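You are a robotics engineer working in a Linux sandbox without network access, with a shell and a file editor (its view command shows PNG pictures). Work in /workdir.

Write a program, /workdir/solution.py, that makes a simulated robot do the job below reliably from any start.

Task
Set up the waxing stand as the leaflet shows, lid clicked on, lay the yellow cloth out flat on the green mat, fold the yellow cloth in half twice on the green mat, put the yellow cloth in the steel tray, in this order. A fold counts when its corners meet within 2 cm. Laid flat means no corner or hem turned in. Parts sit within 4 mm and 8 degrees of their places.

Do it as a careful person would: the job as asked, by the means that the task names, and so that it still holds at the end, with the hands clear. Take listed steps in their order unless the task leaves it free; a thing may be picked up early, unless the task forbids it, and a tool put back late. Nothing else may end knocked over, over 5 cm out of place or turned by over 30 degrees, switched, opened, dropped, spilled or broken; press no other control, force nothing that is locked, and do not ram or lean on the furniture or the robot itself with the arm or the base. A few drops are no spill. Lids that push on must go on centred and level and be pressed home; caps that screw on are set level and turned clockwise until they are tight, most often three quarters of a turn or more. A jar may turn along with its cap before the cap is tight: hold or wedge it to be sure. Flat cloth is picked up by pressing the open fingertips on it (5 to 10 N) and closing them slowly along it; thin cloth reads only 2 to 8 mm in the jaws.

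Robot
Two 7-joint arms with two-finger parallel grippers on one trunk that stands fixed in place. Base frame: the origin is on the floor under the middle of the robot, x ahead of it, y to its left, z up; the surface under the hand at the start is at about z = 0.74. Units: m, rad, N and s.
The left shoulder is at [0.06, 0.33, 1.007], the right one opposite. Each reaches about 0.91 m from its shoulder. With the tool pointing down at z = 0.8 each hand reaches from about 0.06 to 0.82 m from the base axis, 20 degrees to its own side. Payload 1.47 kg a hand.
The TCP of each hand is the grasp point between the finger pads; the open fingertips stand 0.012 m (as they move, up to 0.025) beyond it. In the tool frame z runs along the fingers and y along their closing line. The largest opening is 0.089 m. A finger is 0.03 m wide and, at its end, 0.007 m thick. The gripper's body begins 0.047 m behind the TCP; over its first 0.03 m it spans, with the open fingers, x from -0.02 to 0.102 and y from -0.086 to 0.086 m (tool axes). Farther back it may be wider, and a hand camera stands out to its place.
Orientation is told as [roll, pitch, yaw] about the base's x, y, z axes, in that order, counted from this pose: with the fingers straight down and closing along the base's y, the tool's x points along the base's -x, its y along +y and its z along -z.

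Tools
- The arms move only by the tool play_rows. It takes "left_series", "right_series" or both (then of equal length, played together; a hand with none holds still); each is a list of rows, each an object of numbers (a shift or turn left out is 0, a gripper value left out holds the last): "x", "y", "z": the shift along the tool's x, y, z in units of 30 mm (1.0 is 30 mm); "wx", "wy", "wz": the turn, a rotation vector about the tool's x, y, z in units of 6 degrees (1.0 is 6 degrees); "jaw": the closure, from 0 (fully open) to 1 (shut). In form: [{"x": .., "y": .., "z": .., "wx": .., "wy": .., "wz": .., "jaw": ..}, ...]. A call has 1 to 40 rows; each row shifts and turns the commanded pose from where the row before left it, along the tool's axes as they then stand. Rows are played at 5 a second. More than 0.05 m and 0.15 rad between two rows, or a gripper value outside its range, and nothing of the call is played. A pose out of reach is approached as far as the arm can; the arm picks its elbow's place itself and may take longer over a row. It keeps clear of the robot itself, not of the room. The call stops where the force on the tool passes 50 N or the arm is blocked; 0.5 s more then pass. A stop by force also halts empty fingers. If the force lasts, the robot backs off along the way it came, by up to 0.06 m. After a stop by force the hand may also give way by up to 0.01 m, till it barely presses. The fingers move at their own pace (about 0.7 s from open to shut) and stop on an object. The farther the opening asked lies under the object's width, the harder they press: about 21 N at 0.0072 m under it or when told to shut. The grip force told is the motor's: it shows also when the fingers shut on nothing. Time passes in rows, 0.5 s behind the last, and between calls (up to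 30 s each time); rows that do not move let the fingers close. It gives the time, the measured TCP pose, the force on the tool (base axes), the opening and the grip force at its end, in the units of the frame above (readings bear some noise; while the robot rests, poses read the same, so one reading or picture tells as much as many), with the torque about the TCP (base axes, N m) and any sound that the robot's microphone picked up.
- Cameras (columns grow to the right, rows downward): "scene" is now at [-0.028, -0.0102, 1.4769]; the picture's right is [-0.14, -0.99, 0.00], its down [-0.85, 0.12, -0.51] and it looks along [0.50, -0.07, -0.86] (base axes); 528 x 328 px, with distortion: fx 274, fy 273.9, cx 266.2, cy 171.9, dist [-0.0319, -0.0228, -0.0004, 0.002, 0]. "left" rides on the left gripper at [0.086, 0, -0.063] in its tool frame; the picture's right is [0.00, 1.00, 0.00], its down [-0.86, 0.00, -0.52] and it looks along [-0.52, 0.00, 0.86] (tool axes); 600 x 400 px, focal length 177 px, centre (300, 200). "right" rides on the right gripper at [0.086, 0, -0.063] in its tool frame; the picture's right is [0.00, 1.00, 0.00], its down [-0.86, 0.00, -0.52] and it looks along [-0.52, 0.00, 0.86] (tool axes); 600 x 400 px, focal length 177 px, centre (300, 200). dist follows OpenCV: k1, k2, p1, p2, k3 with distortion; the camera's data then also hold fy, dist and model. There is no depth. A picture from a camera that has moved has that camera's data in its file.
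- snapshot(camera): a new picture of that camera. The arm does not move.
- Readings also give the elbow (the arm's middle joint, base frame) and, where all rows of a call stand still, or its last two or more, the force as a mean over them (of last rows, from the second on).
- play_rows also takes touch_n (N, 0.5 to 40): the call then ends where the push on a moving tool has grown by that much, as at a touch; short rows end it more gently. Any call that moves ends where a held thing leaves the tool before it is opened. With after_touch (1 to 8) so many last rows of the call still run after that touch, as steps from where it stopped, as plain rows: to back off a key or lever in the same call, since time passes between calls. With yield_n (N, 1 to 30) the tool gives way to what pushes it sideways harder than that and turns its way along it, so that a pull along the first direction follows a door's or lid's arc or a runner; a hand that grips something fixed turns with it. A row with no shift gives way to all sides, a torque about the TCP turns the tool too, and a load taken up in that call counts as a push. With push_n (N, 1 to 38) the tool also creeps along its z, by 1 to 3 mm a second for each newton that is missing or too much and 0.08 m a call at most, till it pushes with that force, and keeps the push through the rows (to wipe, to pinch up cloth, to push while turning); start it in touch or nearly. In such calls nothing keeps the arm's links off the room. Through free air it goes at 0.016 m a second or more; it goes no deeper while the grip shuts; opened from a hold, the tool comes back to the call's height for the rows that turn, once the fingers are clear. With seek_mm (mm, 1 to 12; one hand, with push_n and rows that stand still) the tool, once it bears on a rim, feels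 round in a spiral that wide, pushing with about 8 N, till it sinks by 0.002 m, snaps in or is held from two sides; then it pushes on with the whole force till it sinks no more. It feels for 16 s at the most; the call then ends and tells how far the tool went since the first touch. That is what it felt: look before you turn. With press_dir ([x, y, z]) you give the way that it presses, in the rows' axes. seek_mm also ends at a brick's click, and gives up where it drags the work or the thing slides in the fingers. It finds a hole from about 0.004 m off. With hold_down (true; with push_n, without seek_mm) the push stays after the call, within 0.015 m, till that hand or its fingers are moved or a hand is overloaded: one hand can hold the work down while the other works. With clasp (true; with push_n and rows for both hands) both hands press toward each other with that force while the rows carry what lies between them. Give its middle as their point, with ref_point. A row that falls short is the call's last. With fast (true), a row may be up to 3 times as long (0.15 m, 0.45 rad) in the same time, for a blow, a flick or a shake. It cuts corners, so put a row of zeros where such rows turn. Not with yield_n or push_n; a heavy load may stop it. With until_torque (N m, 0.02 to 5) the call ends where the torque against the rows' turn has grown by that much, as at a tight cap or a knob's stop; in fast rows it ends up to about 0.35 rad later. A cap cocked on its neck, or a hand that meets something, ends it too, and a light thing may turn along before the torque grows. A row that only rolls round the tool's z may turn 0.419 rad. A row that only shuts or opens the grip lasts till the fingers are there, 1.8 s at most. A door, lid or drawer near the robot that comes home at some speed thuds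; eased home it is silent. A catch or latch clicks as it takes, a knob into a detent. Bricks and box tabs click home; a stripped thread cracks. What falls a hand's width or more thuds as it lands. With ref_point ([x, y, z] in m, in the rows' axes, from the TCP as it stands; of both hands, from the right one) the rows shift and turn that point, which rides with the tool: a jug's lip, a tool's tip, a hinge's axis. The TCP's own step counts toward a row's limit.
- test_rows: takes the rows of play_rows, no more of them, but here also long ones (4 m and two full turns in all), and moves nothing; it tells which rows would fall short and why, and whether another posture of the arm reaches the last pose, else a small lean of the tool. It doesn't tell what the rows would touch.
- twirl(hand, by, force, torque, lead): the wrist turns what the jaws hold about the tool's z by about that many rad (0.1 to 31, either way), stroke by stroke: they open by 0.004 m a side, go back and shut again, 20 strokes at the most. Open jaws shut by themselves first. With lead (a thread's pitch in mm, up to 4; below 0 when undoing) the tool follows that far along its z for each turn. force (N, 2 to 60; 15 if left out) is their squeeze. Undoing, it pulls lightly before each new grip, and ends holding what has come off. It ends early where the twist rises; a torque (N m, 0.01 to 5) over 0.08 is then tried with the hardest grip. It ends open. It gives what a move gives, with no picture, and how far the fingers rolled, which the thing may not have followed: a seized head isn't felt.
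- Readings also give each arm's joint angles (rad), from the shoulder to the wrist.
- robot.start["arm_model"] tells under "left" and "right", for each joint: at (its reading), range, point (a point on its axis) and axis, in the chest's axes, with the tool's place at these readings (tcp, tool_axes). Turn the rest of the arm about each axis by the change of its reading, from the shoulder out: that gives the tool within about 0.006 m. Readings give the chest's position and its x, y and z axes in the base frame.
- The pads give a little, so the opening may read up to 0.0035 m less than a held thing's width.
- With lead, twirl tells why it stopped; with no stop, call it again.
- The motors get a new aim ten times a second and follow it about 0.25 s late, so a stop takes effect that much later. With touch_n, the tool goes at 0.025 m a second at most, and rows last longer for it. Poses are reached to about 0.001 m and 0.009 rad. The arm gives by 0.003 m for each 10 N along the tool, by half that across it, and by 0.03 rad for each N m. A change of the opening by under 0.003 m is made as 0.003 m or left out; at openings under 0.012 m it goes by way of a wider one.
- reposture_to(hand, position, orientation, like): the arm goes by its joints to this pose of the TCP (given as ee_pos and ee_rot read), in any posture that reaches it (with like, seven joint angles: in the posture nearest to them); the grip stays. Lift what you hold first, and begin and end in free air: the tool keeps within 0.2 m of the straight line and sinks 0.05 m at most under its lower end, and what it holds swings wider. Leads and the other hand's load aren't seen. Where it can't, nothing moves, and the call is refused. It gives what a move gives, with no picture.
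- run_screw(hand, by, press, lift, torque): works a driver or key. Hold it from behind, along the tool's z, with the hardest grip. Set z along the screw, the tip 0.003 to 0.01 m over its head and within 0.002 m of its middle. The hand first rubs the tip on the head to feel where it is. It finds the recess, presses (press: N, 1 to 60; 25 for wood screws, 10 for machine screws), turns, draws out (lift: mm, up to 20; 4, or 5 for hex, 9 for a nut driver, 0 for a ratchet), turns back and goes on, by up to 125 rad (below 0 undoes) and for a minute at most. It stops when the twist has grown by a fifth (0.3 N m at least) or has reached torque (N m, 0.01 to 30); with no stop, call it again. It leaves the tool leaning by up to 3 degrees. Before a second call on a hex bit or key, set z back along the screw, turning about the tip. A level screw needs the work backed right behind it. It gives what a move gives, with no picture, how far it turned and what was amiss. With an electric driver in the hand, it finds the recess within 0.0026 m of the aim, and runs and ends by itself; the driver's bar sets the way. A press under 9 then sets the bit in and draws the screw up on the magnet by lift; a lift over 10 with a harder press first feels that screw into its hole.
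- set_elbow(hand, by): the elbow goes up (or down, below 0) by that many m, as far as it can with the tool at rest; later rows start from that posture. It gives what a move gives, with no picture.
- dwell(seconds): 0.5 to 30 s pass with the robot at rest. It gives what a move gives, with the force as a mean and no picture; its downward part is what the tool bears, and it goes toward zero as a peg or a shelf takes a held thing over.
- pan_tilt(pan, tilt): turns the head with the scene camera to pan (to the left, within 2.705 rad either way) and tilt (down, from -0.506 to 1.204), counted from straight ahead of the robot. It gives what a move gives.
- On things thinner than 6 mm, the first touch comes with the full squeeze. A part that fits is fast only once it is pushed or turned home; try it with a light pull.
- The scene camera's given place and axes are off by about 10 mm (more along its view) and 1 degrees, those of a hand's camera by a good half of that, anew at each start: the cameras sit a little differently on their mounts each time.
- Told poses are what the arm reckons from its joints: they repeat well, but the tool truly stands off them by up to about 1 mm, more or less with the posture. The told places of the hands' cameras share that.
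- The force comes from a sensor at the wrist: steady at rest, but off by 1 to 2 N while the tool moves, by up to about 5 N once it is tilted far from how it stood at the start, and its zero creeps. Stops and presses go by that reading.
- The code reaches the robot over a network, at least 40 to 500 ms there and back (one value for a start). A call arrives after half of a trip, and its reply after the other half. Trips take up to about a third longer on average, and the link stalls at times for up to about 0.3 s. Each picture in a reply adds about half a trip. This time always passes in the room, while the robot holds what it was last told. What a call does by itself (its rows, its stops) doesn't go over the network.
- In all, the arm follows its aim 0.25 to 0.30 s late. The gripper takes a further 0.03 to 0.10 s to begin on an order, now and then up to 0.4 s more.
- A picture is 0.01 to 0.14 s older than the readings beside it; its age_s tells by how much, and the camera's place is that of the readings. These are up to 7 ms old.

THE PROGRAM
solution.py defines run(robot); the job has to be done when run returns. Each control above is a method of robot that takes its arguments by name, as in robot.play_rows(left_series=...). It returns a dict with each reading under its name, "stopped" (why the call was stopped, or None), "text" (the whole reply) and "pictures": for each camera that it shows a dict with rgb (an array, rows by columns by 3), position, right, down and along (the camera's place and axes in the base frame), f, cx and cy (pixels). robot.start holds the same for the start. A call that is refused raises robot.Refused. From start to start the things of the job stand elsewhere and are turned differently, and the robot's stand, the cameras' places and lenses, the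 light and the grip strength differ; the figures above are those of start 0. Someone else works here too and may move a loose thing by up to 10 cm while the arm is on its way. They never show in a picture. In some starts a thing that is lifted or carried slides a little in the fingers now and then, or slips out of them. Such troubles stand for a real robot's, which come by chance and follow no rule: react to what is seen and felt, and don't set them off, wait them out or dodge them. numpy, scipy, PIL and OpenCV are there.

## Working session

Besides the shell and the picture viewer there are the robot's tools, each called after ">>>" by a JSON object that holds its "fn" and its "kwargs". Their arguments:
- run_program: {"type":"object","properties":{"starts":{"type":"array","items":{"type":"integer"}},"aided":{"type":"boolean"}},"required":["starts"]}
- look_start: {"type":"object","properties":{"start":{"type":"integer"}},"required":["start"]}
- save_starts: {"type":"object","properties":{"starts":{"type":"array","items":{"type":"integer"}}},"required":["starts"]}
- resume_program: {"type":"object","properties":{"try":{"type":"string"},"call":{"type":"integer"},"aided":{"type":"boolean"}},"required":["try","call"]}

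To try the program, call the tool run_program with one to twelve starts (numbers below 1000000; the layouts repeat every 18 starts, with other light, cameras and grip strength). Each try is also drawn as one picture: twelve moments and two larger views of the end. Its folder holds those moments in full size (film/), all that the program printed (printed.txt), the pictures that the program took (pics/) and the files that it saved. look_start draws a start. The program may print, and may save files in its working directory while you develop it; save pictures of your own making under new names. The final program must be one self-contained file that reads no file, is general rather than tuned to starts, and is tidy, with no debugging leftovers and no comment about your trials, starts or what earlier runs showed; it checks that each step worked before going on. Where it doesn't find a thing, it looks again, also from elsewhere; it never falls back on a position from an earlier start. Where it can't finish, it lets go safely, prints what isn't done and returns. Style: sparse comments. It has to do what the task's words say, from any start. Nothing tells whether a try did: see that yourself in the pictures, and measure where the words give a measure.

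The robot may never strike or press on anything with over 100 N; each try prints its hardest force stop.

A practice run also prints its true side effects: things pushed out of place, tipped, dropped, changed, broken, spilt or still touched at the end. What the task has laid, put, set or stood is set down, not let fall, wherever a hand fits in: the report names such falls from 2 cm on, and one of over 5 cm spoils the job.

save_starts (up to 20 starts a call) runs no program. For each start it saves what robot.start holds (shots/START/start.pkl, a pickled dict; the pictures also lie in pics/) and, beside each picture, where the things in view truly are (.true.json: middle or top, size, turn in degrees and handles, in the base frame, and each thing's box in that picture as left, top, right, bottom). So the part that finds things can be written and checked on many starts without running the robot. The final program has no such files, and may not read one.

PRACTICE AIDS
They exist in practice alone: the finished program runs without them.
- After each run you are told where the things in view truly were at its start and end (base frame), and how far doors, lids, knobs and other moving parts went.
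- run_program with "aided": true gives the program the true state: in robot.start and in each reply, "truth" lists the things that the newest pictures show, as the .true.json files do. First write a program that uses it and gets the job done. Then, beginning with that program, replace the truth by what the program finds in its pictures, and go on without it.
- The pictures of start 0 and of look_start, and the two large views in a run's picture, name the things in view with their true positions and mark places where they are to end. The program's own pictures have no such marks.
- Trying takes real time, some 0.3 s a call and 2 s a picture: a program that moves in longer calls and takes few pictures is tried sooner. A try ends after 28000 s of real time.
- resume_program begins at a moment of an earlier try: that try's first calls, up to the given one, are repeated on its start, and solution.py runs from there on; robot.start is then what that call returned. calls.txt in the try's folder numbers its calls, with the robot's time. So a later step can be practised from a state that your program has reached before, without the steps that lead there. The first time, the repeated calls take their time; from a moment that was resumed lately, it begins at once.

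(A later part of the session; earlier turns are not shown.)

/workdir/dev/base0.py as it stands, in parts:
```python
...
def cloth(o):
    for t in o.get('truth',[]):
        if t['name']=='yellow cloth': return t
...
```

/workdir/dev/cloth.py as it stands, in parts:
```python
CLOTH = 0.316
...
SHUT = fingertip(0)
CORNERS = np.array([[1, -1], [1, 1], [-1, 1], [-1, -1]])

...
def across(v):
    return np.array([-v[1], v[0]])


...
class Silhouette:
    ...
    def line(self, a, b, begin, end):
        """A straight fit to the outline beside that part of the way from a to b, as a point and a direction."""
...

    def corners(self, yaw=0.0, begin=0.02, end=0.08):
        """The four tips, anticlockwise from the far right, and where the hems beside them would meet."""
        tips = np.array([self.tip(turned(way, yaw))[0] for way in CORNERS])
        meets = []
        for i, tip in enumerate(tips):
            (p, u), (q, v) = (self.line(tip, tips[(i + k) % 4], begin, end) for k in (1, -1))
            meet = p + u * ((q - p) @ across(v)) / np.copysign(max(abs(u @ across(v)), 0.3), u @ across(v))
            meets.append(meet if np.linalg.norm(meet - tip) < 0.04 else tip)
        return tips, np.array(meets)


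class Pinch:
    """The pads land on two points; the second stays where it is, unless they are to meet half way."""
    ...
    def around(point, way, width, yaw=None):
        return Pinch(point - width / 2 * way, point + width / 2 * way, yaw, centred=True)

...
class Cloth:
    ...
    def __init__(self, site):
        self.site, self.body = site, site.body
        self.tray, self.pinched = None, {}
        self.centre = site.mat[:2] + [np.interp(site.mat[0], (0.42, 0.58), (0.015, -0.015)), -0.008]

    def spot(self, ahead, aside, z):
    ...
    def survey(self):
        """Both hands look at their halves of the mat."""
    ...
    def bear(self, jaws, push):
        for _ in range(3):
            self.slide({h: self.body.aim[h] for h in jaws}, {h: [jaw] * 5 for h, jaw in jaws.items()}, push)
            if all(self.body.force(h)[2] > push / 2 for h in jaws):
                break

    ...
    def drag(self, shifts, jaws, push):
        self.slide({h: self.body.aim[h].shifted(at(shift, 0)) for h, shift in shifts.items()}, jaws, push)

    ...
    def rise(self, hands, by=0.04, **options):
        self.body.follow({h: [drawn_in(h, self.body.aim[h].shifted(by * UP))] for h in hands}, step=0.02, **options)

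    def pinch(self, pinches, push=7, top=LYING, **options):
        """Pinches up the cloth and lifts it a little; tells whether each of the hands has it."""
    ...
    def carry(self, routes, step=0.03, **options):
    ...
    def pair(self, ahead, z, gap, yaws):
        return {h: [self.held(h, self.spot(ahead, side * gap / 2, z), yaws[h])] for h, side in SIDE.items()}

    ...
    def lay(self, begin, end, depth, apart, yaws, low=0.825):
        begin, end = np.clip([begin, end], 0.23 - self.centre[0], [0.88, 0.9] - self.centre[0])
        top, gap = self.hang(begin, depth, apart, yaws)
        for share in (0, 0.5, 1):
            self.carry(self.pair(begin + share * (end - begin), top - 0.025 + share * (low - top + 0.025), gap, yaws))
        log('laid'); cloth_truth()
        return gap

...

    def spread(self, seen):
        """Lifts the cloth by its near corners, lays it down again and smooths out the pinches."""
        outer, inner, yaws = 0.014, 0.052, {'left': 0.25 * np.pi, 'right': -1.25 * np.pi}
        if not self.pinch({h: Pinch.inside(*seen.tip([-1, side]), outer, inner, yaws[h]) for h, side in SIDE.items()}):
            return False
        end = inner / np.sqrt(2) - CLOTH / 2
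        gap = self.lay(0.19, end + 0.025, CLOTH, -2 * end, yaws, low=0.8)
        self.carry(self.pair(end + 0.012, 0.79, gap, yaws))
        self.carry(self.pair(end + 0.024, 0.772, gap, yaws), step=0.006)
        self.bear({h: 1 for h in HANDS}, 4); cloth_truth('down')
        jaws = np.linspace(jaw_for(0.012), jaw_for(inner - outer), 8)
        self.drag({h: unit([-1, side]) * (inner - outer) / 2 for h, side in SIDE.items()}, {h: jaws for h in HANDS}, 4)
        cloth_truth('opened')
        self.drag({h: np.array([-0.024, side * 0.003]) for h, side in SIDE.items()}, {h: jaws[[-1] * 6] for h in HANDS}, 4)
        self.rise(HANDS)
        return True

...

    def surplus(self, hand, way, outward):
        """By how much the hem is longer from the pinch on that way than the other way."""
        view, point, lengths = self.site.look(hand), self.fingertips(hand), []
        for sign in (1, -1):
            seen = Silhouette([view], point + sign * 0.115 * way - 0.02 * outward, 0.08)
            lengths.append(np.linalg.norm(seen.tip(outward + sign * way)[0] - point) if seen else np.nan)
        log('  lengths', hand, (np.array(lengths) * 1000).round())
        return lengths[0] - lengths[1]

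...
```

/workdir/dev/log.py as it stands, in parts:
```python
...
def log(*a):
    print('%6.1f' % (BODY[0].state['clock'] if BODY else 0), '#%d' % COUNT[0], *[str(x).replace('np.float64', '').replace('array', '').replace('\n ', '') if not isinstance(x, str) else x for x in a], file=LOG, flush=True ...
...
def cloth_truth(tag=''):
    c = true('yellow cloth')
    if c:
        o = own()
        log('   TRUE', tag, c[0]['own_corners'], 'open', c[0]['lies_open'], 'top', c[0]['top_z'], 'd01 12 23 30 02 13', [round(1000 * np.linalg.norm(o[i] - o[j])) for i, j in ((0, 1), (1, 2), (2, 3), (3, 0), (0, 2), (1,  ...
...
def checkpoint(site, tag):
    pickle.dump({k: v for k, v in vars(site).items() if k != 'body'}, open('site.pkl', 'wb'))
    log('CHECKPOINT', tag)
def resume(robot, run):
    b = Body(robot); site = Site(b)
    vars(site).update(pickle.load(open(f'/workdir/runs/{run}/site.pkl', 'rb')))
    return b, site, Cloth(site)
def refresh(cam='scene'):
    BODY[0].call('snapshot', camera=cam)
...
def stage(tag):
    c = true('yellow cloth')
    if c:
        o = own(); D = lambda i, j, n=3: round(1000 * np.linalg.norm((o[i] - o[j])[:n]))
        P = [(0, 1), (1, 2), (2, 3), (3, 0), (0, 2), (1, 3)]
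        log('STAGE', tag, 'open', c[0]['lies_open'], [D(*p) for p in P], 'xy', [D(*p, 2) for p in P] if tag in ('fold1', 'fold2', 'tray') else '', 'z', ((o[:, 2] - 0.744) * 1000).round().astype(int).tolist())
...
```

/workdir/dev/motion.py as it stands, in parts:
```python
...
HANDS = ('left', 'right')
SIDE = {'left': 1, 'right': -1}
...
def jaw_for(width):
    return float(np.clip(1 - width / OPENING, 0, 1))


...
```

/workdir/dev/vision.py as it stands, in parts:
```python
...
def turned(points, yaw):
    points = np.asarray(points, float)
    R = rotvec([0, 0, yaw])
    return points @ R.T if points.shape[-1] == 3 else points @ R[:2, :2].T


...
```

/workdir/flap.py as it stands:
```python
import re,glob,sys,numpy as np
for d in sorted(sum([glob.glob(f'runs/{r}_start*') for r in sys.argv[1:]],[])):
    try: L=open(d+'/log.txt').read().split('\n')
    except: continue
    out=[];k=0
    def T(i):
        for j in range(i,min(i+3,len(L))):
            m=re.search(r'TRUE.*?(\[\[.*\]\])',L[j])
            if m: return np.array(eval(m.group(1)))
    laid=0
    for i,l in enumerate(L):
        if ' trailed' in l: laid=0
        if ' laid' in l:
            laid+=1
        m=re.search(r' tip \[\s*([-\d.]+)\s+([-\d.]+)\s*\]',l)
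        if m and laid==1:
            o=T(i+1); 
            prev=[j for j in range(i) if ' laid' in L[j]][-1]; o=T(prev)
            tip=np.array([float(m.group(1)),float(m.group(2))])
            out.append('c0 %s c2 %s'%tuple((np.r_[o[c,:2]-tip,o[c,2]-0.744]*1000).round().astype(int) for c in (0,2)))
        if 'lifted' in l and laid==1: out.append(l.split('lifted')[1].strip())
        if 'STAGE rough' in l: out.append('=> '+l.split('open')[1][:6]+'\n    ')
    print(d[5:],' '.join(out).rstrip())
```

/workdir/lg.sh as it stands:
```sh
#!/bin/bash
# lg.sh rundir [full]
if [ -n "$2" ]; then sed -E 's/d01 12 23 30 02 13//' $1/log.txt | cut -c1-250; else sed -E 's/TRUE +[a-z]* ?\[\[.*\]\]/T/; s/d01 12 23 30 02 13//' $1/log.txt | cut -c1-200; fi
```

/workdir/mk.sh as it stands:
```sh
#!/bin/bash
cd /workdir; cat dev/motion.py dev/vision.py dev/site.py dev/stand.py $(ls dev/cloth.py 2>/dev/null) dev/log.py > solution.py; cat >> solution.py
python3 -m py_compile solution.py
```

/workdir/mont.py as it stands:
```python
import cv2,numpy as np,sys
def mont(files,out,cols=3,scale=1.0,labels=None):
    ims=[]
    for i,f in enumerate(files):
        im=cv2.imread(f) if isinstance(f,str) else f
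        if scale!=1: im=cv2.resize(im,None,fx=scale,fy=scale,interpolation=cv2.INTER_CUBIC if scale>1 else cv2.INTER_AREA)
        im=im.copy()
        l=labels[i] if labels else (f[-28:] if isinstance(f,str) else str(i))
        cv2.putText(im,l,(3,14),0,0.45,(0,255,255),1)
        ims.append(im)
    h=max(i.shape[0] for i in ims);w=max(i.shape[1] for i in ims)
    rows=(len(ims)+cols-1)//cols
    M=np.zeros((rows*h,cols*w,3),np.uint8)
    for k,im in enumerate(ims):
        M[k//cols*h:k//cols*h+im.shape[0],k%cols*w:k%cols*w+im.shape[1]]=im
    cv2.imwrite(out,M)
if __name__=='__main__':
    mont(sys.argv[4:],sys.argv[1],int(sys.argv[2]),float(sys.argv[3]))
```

View /workdir/v/a.png

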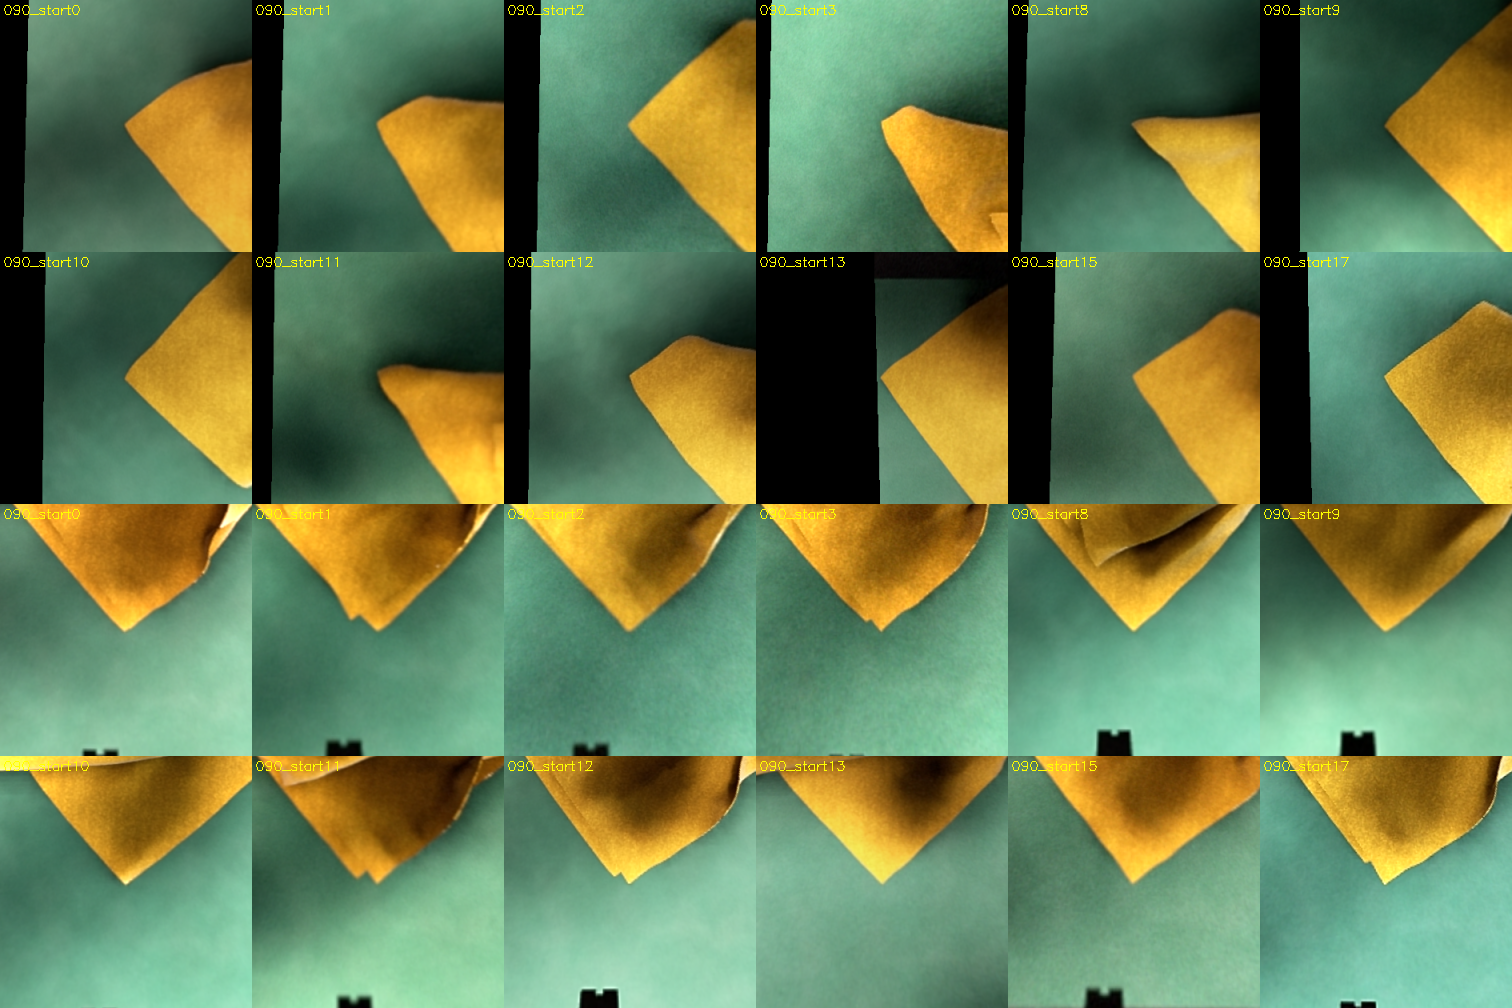

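```bash
cd /workdir; cp dev/cloth.py dev/cloth_v5.py; python3 - <<'E'
s=open('dev/cloth.py').read()
a=s.index("    def spread(self, seen):"); b=s.index("    def surplus(self")
s=s[:a]+'''    def smooth_out(self, ways, push=7, width=0.032):
        """Undoes the pinches: the pads part along the cloth, the ones on the side of `ways` doing all the moving."""
        self.bear({h: 1 for h in ways}, push); cloth_truth('down')
        jaws = np.linspace(jaw_for(0.012), jaw_for(width), 7)
        self.drag({h: way * width / 2 for h, way in ways.items()}, {h: jaws for h in ways}, push); cloth_truth('opened')
        return jaws[-1]

    def spread(self, seen, back=0.012, push=7):
        """Lifts the cloth by the two corners at one end, lays it down again and smooths out the pinches."""
        end, yaws, pinches = self.end, {'left': 0.5 * np.pi, 'right': -1.5 * np.pi}, {}
        for hand, side in SIDE.items():
            corner, hems = seen.corner([end, side])
            along, inward = hems[::-side * end]
            pinches[hand] = Pinch.around(corner + FLAP * along + 0.013 * inward, along, 0.03, yaws[hand])
            log('corner', corner, along, inward)
        if not self.pinch(pinches):
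            return False
        stop = end * (CLOTH / 2 - FLAP - 0.016)
        gap = self.lay(-0.19 * end, stop - 0.025 * end, CLOTH - FLAP, CLOTH - 0.024, yaws, low=0.8)
        self.carry(self.pair(stop - 0.012 * end, 0.788, gap, yaws)); refresh('left'); cloth_truth('low')
        self.carry(self.pair(stop - (0.012 + back) * end, 0.772, gap, yaws), step=0.006); refresh('left')
        jaw = self.smooth_out({h: np.array([end, 0]) for h in HANDS}, push); refresh('left')
        self.drag({h: np.array([(0.012 + back) * end, side * 0.004]) for h, side in SIDE.items()}, {h: [jaw] * 6 for h in HANDS}, push)
        self.rise(HANDS)
        return True

'''+s[b:]
s=s.replace("CORNERS = np.array","FLAP = 0.032\nCORNERS = np.array",1)
s=s.replace('''    def corners(self, yaw=0.0''','''    def corner(self, way, end=0.055):
        """Where the hems beside the tip would meet, and their directions from there, the clockwise one first."""
        tip, inward = self.tip(way)
        (p, u), (q, v) = (self.line(tip, tip + turned(inward, turn), 0.012, end) for turn in (-np.pi / 4, np.pi / 4))
        meet = p + u * ((q - p) @ across(v)) / min(u @ across(v), -0.3)
        return meet if np.linalg.norm(meet - tip) < 0.02 else tip, np.array([u, v])

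    def corners(self, yaw=0.0''')
s=s.replace("""        self.tray, self.pinched = None, {}
""","""        self.tray, self.pinched = None, {}
        self.end = 1 if site.mat[0] < 0.46 else -1
""")
open('dev/cloth.py','w').write(s)
E
cat > dev/run_x.py <<'E'
@guarded
def run(robot):
    b,site,c=resume(robot,'090_start9'); checkpoint(site,'')
    seen=c.survey()
    c.spread(seen)
    seen=c.survey(); stage('spread')
E
./mk.sh < dev/run_x.py; python3 - <<'E'
import numpy as np
# check of the order of the hems: far-left corner (end=1, side=1): inward = (-1,-1); clockwise one first
t=lambda v,a:np.array([[np.cos(a),-np.sin(a)],[np.sin(a),np.cos(a)]])@v
for end in(1,-1):
  for side in (1,-1):
    i=np.array([-end,-side])/2**.5; h=np.array([t(i,-np.pi/4),t(i,np.pi/4)]); print(end,side,h[::-side*end].round(1).tolist(),h[::side*end].round(1).tolist())
E
```

```text
1 1 [[-0.0, -1.0], [-1.0, -0.0]] [[-1.0, -0.0], [-0.0, -1.0]]
1 -1 [[-0.0, 1.0], [-1.0, 0.0]] [[-1.0, 0.0], [-0.0, 1.0]]
-1 1 [[0.0, -1.0], [1.0, -0.0]] [[1.0, -0.0], [0.0, -1.0]]
-1 -1 [[0.0, 1.0], [1.0, 0.0]] [[1.0, 0.0], [0.0, 1.0]]
```

```bash
cd /workdir; sed -i 's/hems\[::-side \* end\]/hems[::side * end]/' dev/cloth.py; ./mk.sh < dev/run_x.py
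```

```text
(no output)
```

>>> {"fn": "resume_program", "kwargs": {"try": "090_start9", "call": 209, "aided": true}}

```text
start 9: the program ran to its end; ended at 471 s after 38 calls; force stops 0; side effects: none; picture: runs/094_start9/film.png
truly, at the start (base frame, m): wax pot middle [0.485, 0.148, 0.769], turned -152.0 degrees; felt dauber middle [0.293, 0.392, 0.777], turned 164.0 degrees; billet rest middle [0.426, 0.244, 0.767], turned 126.0 degrees; billet rest middle [0.558, 0.216, 0.767], turned 167.0 degrees; sample billet middle [0.392, 0.393, 0.752], turned 78.0 degrees; pot lid middle [0.371, 0.15, 0.748], turned 165.0 degrees; yellow cloth middle [0.448, -0.466, 0.763], its own corners [[0.429, -0.427, 0.745], [0.38, -0.544, 0.774], [0.447, -0.49, 0.774], [0.566, -0.39, 0.741]], 28% lying open; green mat top [0.385, -0.105, 0.743], turned -90.0 degrees; leaflet middle [0.729, 0.172, 0.873], turned -80.0 degrees; steel tray middle [0.418, -0.461, 0.752], turned -98.0 degrees
truly, at the end (base frame, m): wax pot middle [0.485, 0.148, 0.769], turned -152.0 degrees; felt dauber middle [0.293, 0.392, 0.777], turned 164.0 degrees; billet rest middle [0.426, 0.244, 0.767], turned 126.0 degrees; billet rest middle [0.558, 0.216, 0.767], turned 167.0 degrees; sample billet middle [0.392, 0.393, 0.752], turned 78.0 degrees; pot lid middle [0.371, 0.15, 0.748], turned 165.0 degrees; yellow cloth middle [0.387, -0.114, 0.745], its own corners [[0.239, 0.03, 0.744], [0.23, -0.262, 0.744], [0.541, -0.272, 0.744], [0.541, 0.044, 0.745]], 91% lying open; green mat top [0.385, -0.105, 0.743], turned -90.0 degrees; wax tray top [0.418, -0.461, 0.744], turned -98.0 degrees; steel tray middle [0.418, -0.461, 0.752], turned -98.0 degrees; leaflet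 middle [0.729, 0.172, 0.873], turned -80.0 degrees
```

```bash
cd /workdir; ./lg.sh runs/094_start9 1; python3 sr.py 2 1.2 094; cp v/a.png v/b.png; ls runs/094_start9/pics | grep png | tr '\n' ' '; python3 - <<'E'
import cv2,glob,numpy as np
from mont import mont
fs=sorted(glob.glob('runs/094_start9/pics/*left.png'))[-4:-1]
mont([cv2.imread('v/b.png')[:,:528],cv2.imread('v/b.png')[:,528:]]+[cv2.imread(f) for f in fs],'v/a.png',3,1.0,['before','after']+[f[-12:] for f in fs])
E
```

```text
 399.7 #0 CHECKPOINT 
 401.3 #3 survey 0.902 True blunt [7. 3. 7. 5.] sides [312. 282. 296. 291.]
 401.3 #3    TRUE  [[0.269, 0.027, 0.744], [0.251, -0.262, 0.746], [0.537, -0.278, 0.758], [0.554, 0.031, 0.744]] open 0.88 top 0.76  [290, 287, 310, 285, 406, 421]
 401.3 #3 corner [0.5549 0.0316] [-0.9996  0.0266] [-0.0762 -0.9971]
 401.3 #3 corner [ 0.5434 -0.2843] [-1.      0.0089] [-0.0218  0.9998]
 412.6 #7   imbalance [0.34 0.16] [(7.4), (6.1)]
 414.0 #8   imbalance [ 0.09 -0.05] [(7.2), (5.9)]
 421.6 #9 pinched [(([0.5245, 0.02  , 0.7687]), ([-0., -0.]), 0.0), (([ 0.5122, -0.2718,  0.7692]), ([ 0., -0.]), 0.0025)]
 422.9 #10 lifted [0.0, 0.0025]
 422.9 #10    TRUE  [[0.268, 0.028, 0.744], [0.251, -0.262, 0.745], [0.523, -0.28, 0.744], [0.554, 0.027, 0.744]] open 0.87 top 0.762  [290, 273, 309, 286, 400, 419]
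 426.7 #12   imbalance [0.41] [(7.8)]
 428.1 #13   imbalance [0.14] [(7.3)]
 435.7 #14 pinched [(([0.5255, 0.0188, 0.769 ]), ([-0.  , -0.01]), 0.0025)]
 436.9 #15 lifted [0.0025]
 436.9 #15    TRUE  [[0.268, 0.028, 0.744], [0.251, -0.262, 0.745], [0.522, -0.28, 0.744], [0.535, 0.028, 0.744]] open 0.85 top 0.763  [290, 272, 308, 267, 399, 406]
 446.8 #21 hanging 0.292 room 0.1 0.1 [(-0.3), (-0.1)]
 446.8 #21    TRUE  [[0.231, 0.037, 0.768], [0.221, -0.261, 0.766], [0.236, -0.269, 1.028], [0.236, 0.041, 1.029]] open 0.09 top 1.053  [298, 263, 310, 261, 402, 401]
 452.4 #25 laid
 452.4 #25    TRUE  [[0.233, 0.035, 0.744], [0.222, -0.262, 0.744], [0.491, -0.269, 0.76], [0.492, 0.04, 0.762]] open 0.81 top 0.785  [297, 270, 309, 260, 399, 405]
 453.2 #27    TRUE low [[0.234, 0.034, 0.744], [0.225, -0.262, 0.744], [0.503, -0.269, 0.748], [0.506, 0.04, 0.75]] open 0.83 top 0.773  [296, 278, 309, 272, 405, 413]
 457.8 #31    TRUE down [[0.234, 0.034, 0.744], [0.225, -0.262, 0.744], [0.497, -0.268, 0.743], [0.498, 0.042, 0.743]] open 0.81 top 0.768  [296, 272, 310, 264, 400, 409]
 460.2 #32    TRUE opened [[0.234, 0.034, 0.744], [0.225, -0.262, 0.744], [0.517, -0.269, 0.743], [0.517, 0.042, 0.743]] open 0.85 top 0.768  [296, 292, 311, 283, 415, 422]
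 470.4 #38 survey 0.931 True blunt [ 7.  8. 10.  5.] sides [314. 294. 296. 308.]
 470.4 #38    TRUE  [[0.239, 0.03, 0.744], [0.23, -0.262, 0.744], [0.541, -0.272, 0.744], [0.541, 0.044, 0.745]] open 0.91 top 0.765  [292, 311, 316, 302, 427, 436]
 470.4 #38 STAGE spread open 0.91 [292, 311, 316, 302, 427, 436] xy  z [0, 0, 0, 1]
249_right.png 251_left.png 252_right.png 278_left.png 281_left.png 284_left.png 289_left.png 290_right.png 
```

View /workdir/v/a.png

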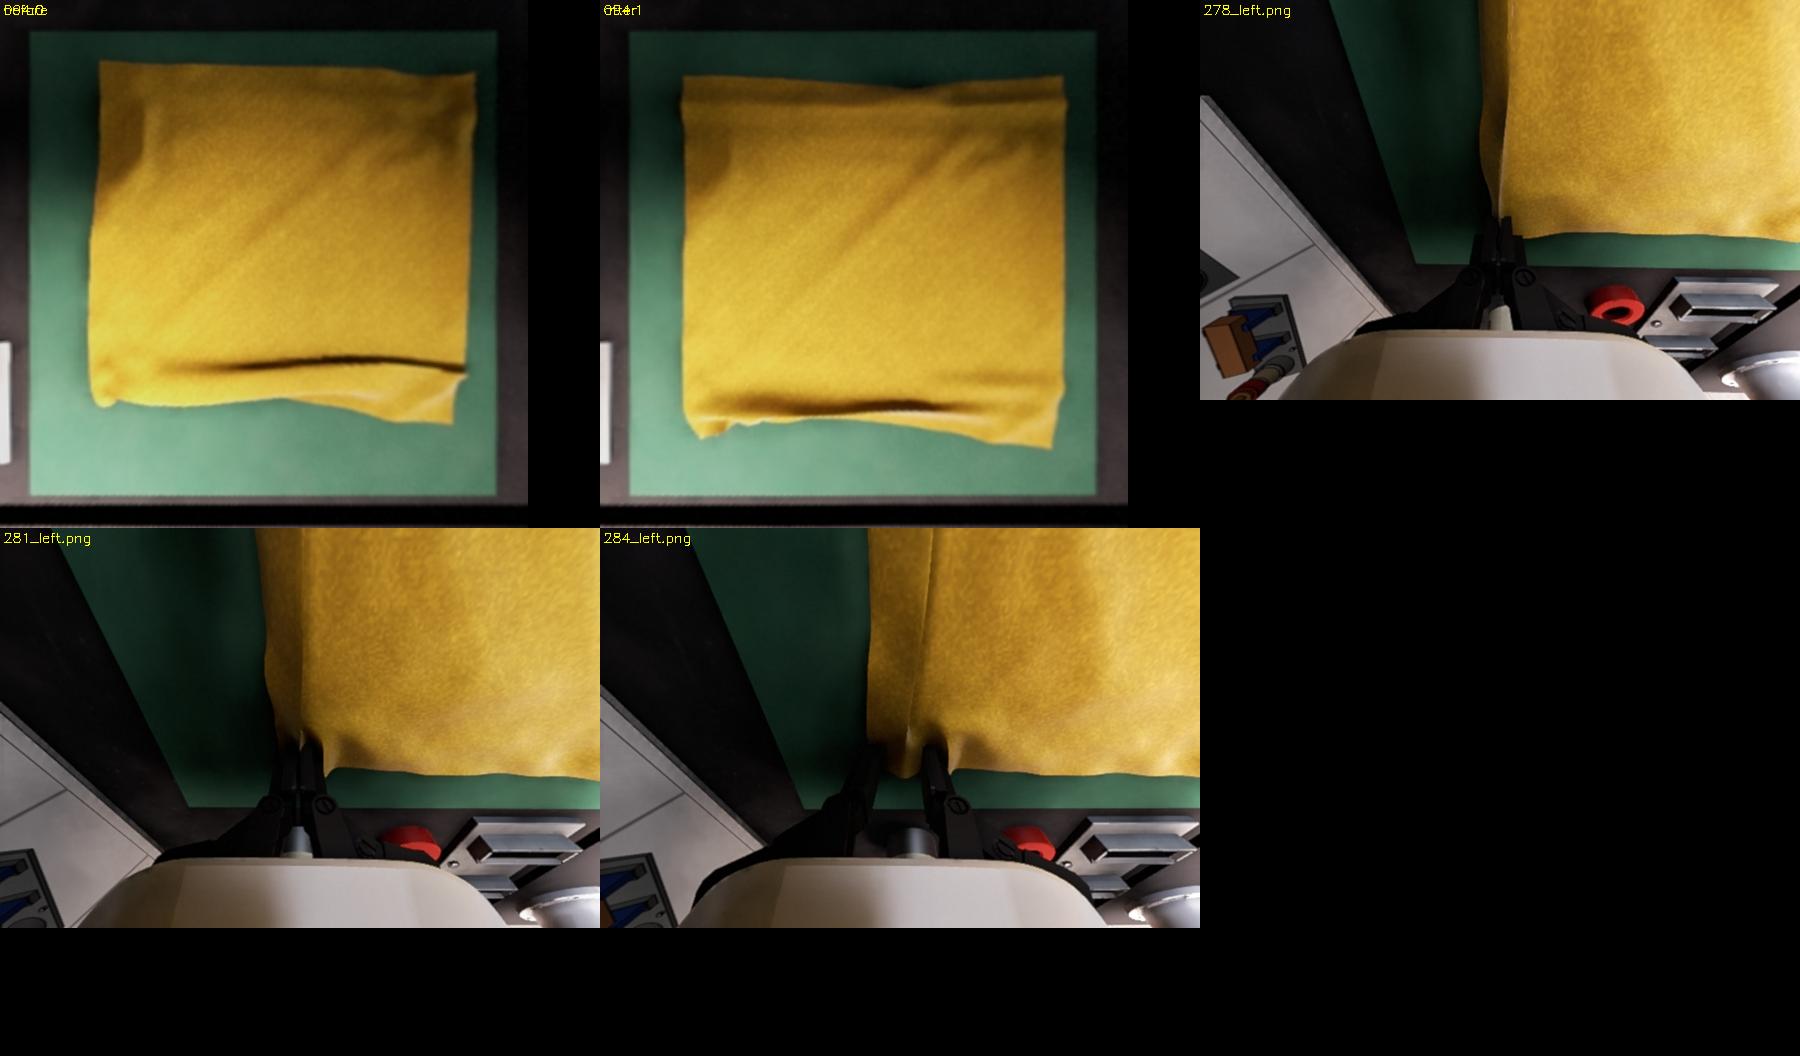

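```bash
cd /workdir; python3 flap.py 090 | cut -c1-100; for s in 0 2 9 10 13; do grep -E -m6 'heap|pinched|lifted|trail ' runs/090_start$s/log.txt | head -4 | cut -c1-200; done; sed -i 's/xy=np.array(\[float(v) for v in re.search(r.\\\[(\[^\\\]\]\*)\\\].,l).group(1).split()\[:2\]\])/xy=np.array([float(v) for v in re.findall(r"\\[([^\\]]*)\\]",l)[int(word=="heap")].split()[:2]])/' tv.py; python3 tv.py 4 0.8 0.15 heap 0 090_0 090_2 090_9 090_10; cp v/a.png v/b.png;  python3 tv.py 4 0.4 0.30 tip 0 090_0 090_2 090_9 090_10 090_1 090_11 090_13 090_17; python3 -c "
import cv2,numpy as np
a,b=cv2.imread('v/b.png'),cv2.imread('v/a.png'); w=min(a.shape[1],b.shape[1])
cv2.imwrite('v/a.png',np.vstack([a[:,:w],b[:,:w]]))"
```

```text
090_start0 c0 [ 1 -3  1] c2 [-3  2  0] [0.0021]
090_start1 c0 [10 21  0] c2 [-1  0  0] [0.0021] c0 [189 178  64] c2 [ 190 -132   41] [0.0017] [0.002
090_start10 c0 [ 31 -30   0] c2 [-6  2  0] [0.002] c0 [-2 -3  0] c2 [124 157  14] [0.0] [0.002] [0.0
090_start11 c0 [-1 -4  3] c2 [ 0 16  0] [0.0021]
090_start12 c0 [-3 -1  0] c2 [ 2 13  0] [0.0024] c0 [4 6 0] c2 [ 9 20  0] [0.0029] c0 [ 169 -179   5
090_start13 c0 [ 31 -26   0] c2 [-3  3  0] [0.002] c0 [-5 11  0] c2 [-2 -6  0] [0.002] c0 [39 -6  0]
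090_start15 c0 [-3 -1  0] c2 [14  3  0] [0.002] c0 [6 1 0] c2 [ 99 -60   2] [0.002]
090_start17 c0 [-3  0  0] c2 [15 17  0] [0.002]
090_start2 c0 [-1  3  1] c2 [-1  0  0] [0.002]
090_start3 c0 [ 0 -2  4] c2 [ 6 14  0] [0.002]
090_start8 c0 [111  66   6] c2 [-2  1  0] [0.0017] [0.0021] c0 [117  53  10] c2 [-3  0  0] [0.0023] 
090_start9 c0 [ 39 -27   0] c2 [-4  2  0] [0.002] c0 [203 188  72] c2 [ 186 -119   47] [0.0008] [0.0
  68.2 #35 heap [ 0.3992 -0.4326 -0.474 ] [ 0.5598 -0.4156] [-0.9391 -0.3436] [ 0.5241 -0.4286] 0.0003166527869026964 True
  82.8 #41 pinched [(([ 0.5267, -0.4282,  0.7907]), ([ 0.  , -0.01]), 0.0021)]
  84.0 #42 lifted [0.0021]
  84.0 #42 trail -3.61 -5.12
  67.5 #33 heap [ 0.5609 -0.3154  0.3045] [ 0.6641 -0.1895] [-0.4345 -0.9007] [ 0.6476 -0.2237] 0.0012244463864480443 True
  80.1 #38 pinched [(([ 0.6489, -0.2229,  0.7906]), ([0.  , 0.01]), 0.002)]
  81.4 #39 lifted [0.002]
  81.4 #39 trail -2.84 -5.05
  65.7 #35 heap [ 0.4171 -0.4627 -0.1237] [ 0.5634 -0.3927] [-0.7604 -0.6494] [ 0.5345 -0.4174] 0.0019009774774084026 True
  80.6 #39 pinched [(([ 0.5369, -0.417 ,  0.7911]), ([ 0.01, -0.  ]), 0.002)]
  81.9 #40 lifted [0.002]
  81.9 #40 trail -3.27 -5.16
  72.3 #34 heap [ 0.4654 -0.3663 -0.0069] [ 0.6028 -0.2823] [-0.6978 -0.7163] [ 0.5763 -0.3096] 0.0014885023418759469 True
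  88.5 #38 pinched [(([ 0.5778, -0.3086,  0.7907]), ([ 0.01, -0.  ]), 0.002)]
  89.8 #39 lifted [0.002]
  89.8 #39 trail -3.15 -5.1
  71.9 #36 heap [ 0.383  -0.5848 -0.3572] [ 0.54   -0.5488] [-0.8818 -0.4717] [ 0.5065 -0.5668] 0.0003740634104858753 True
  82.5 #40 pinched [(([ 0.5079, -0.5675,  0.7903]), ([ 0.01, -0.  ]), 0.002)]
  83.8 #41 lifted [0.002]
  83.8 #41 trail -3.5 -5.32
```

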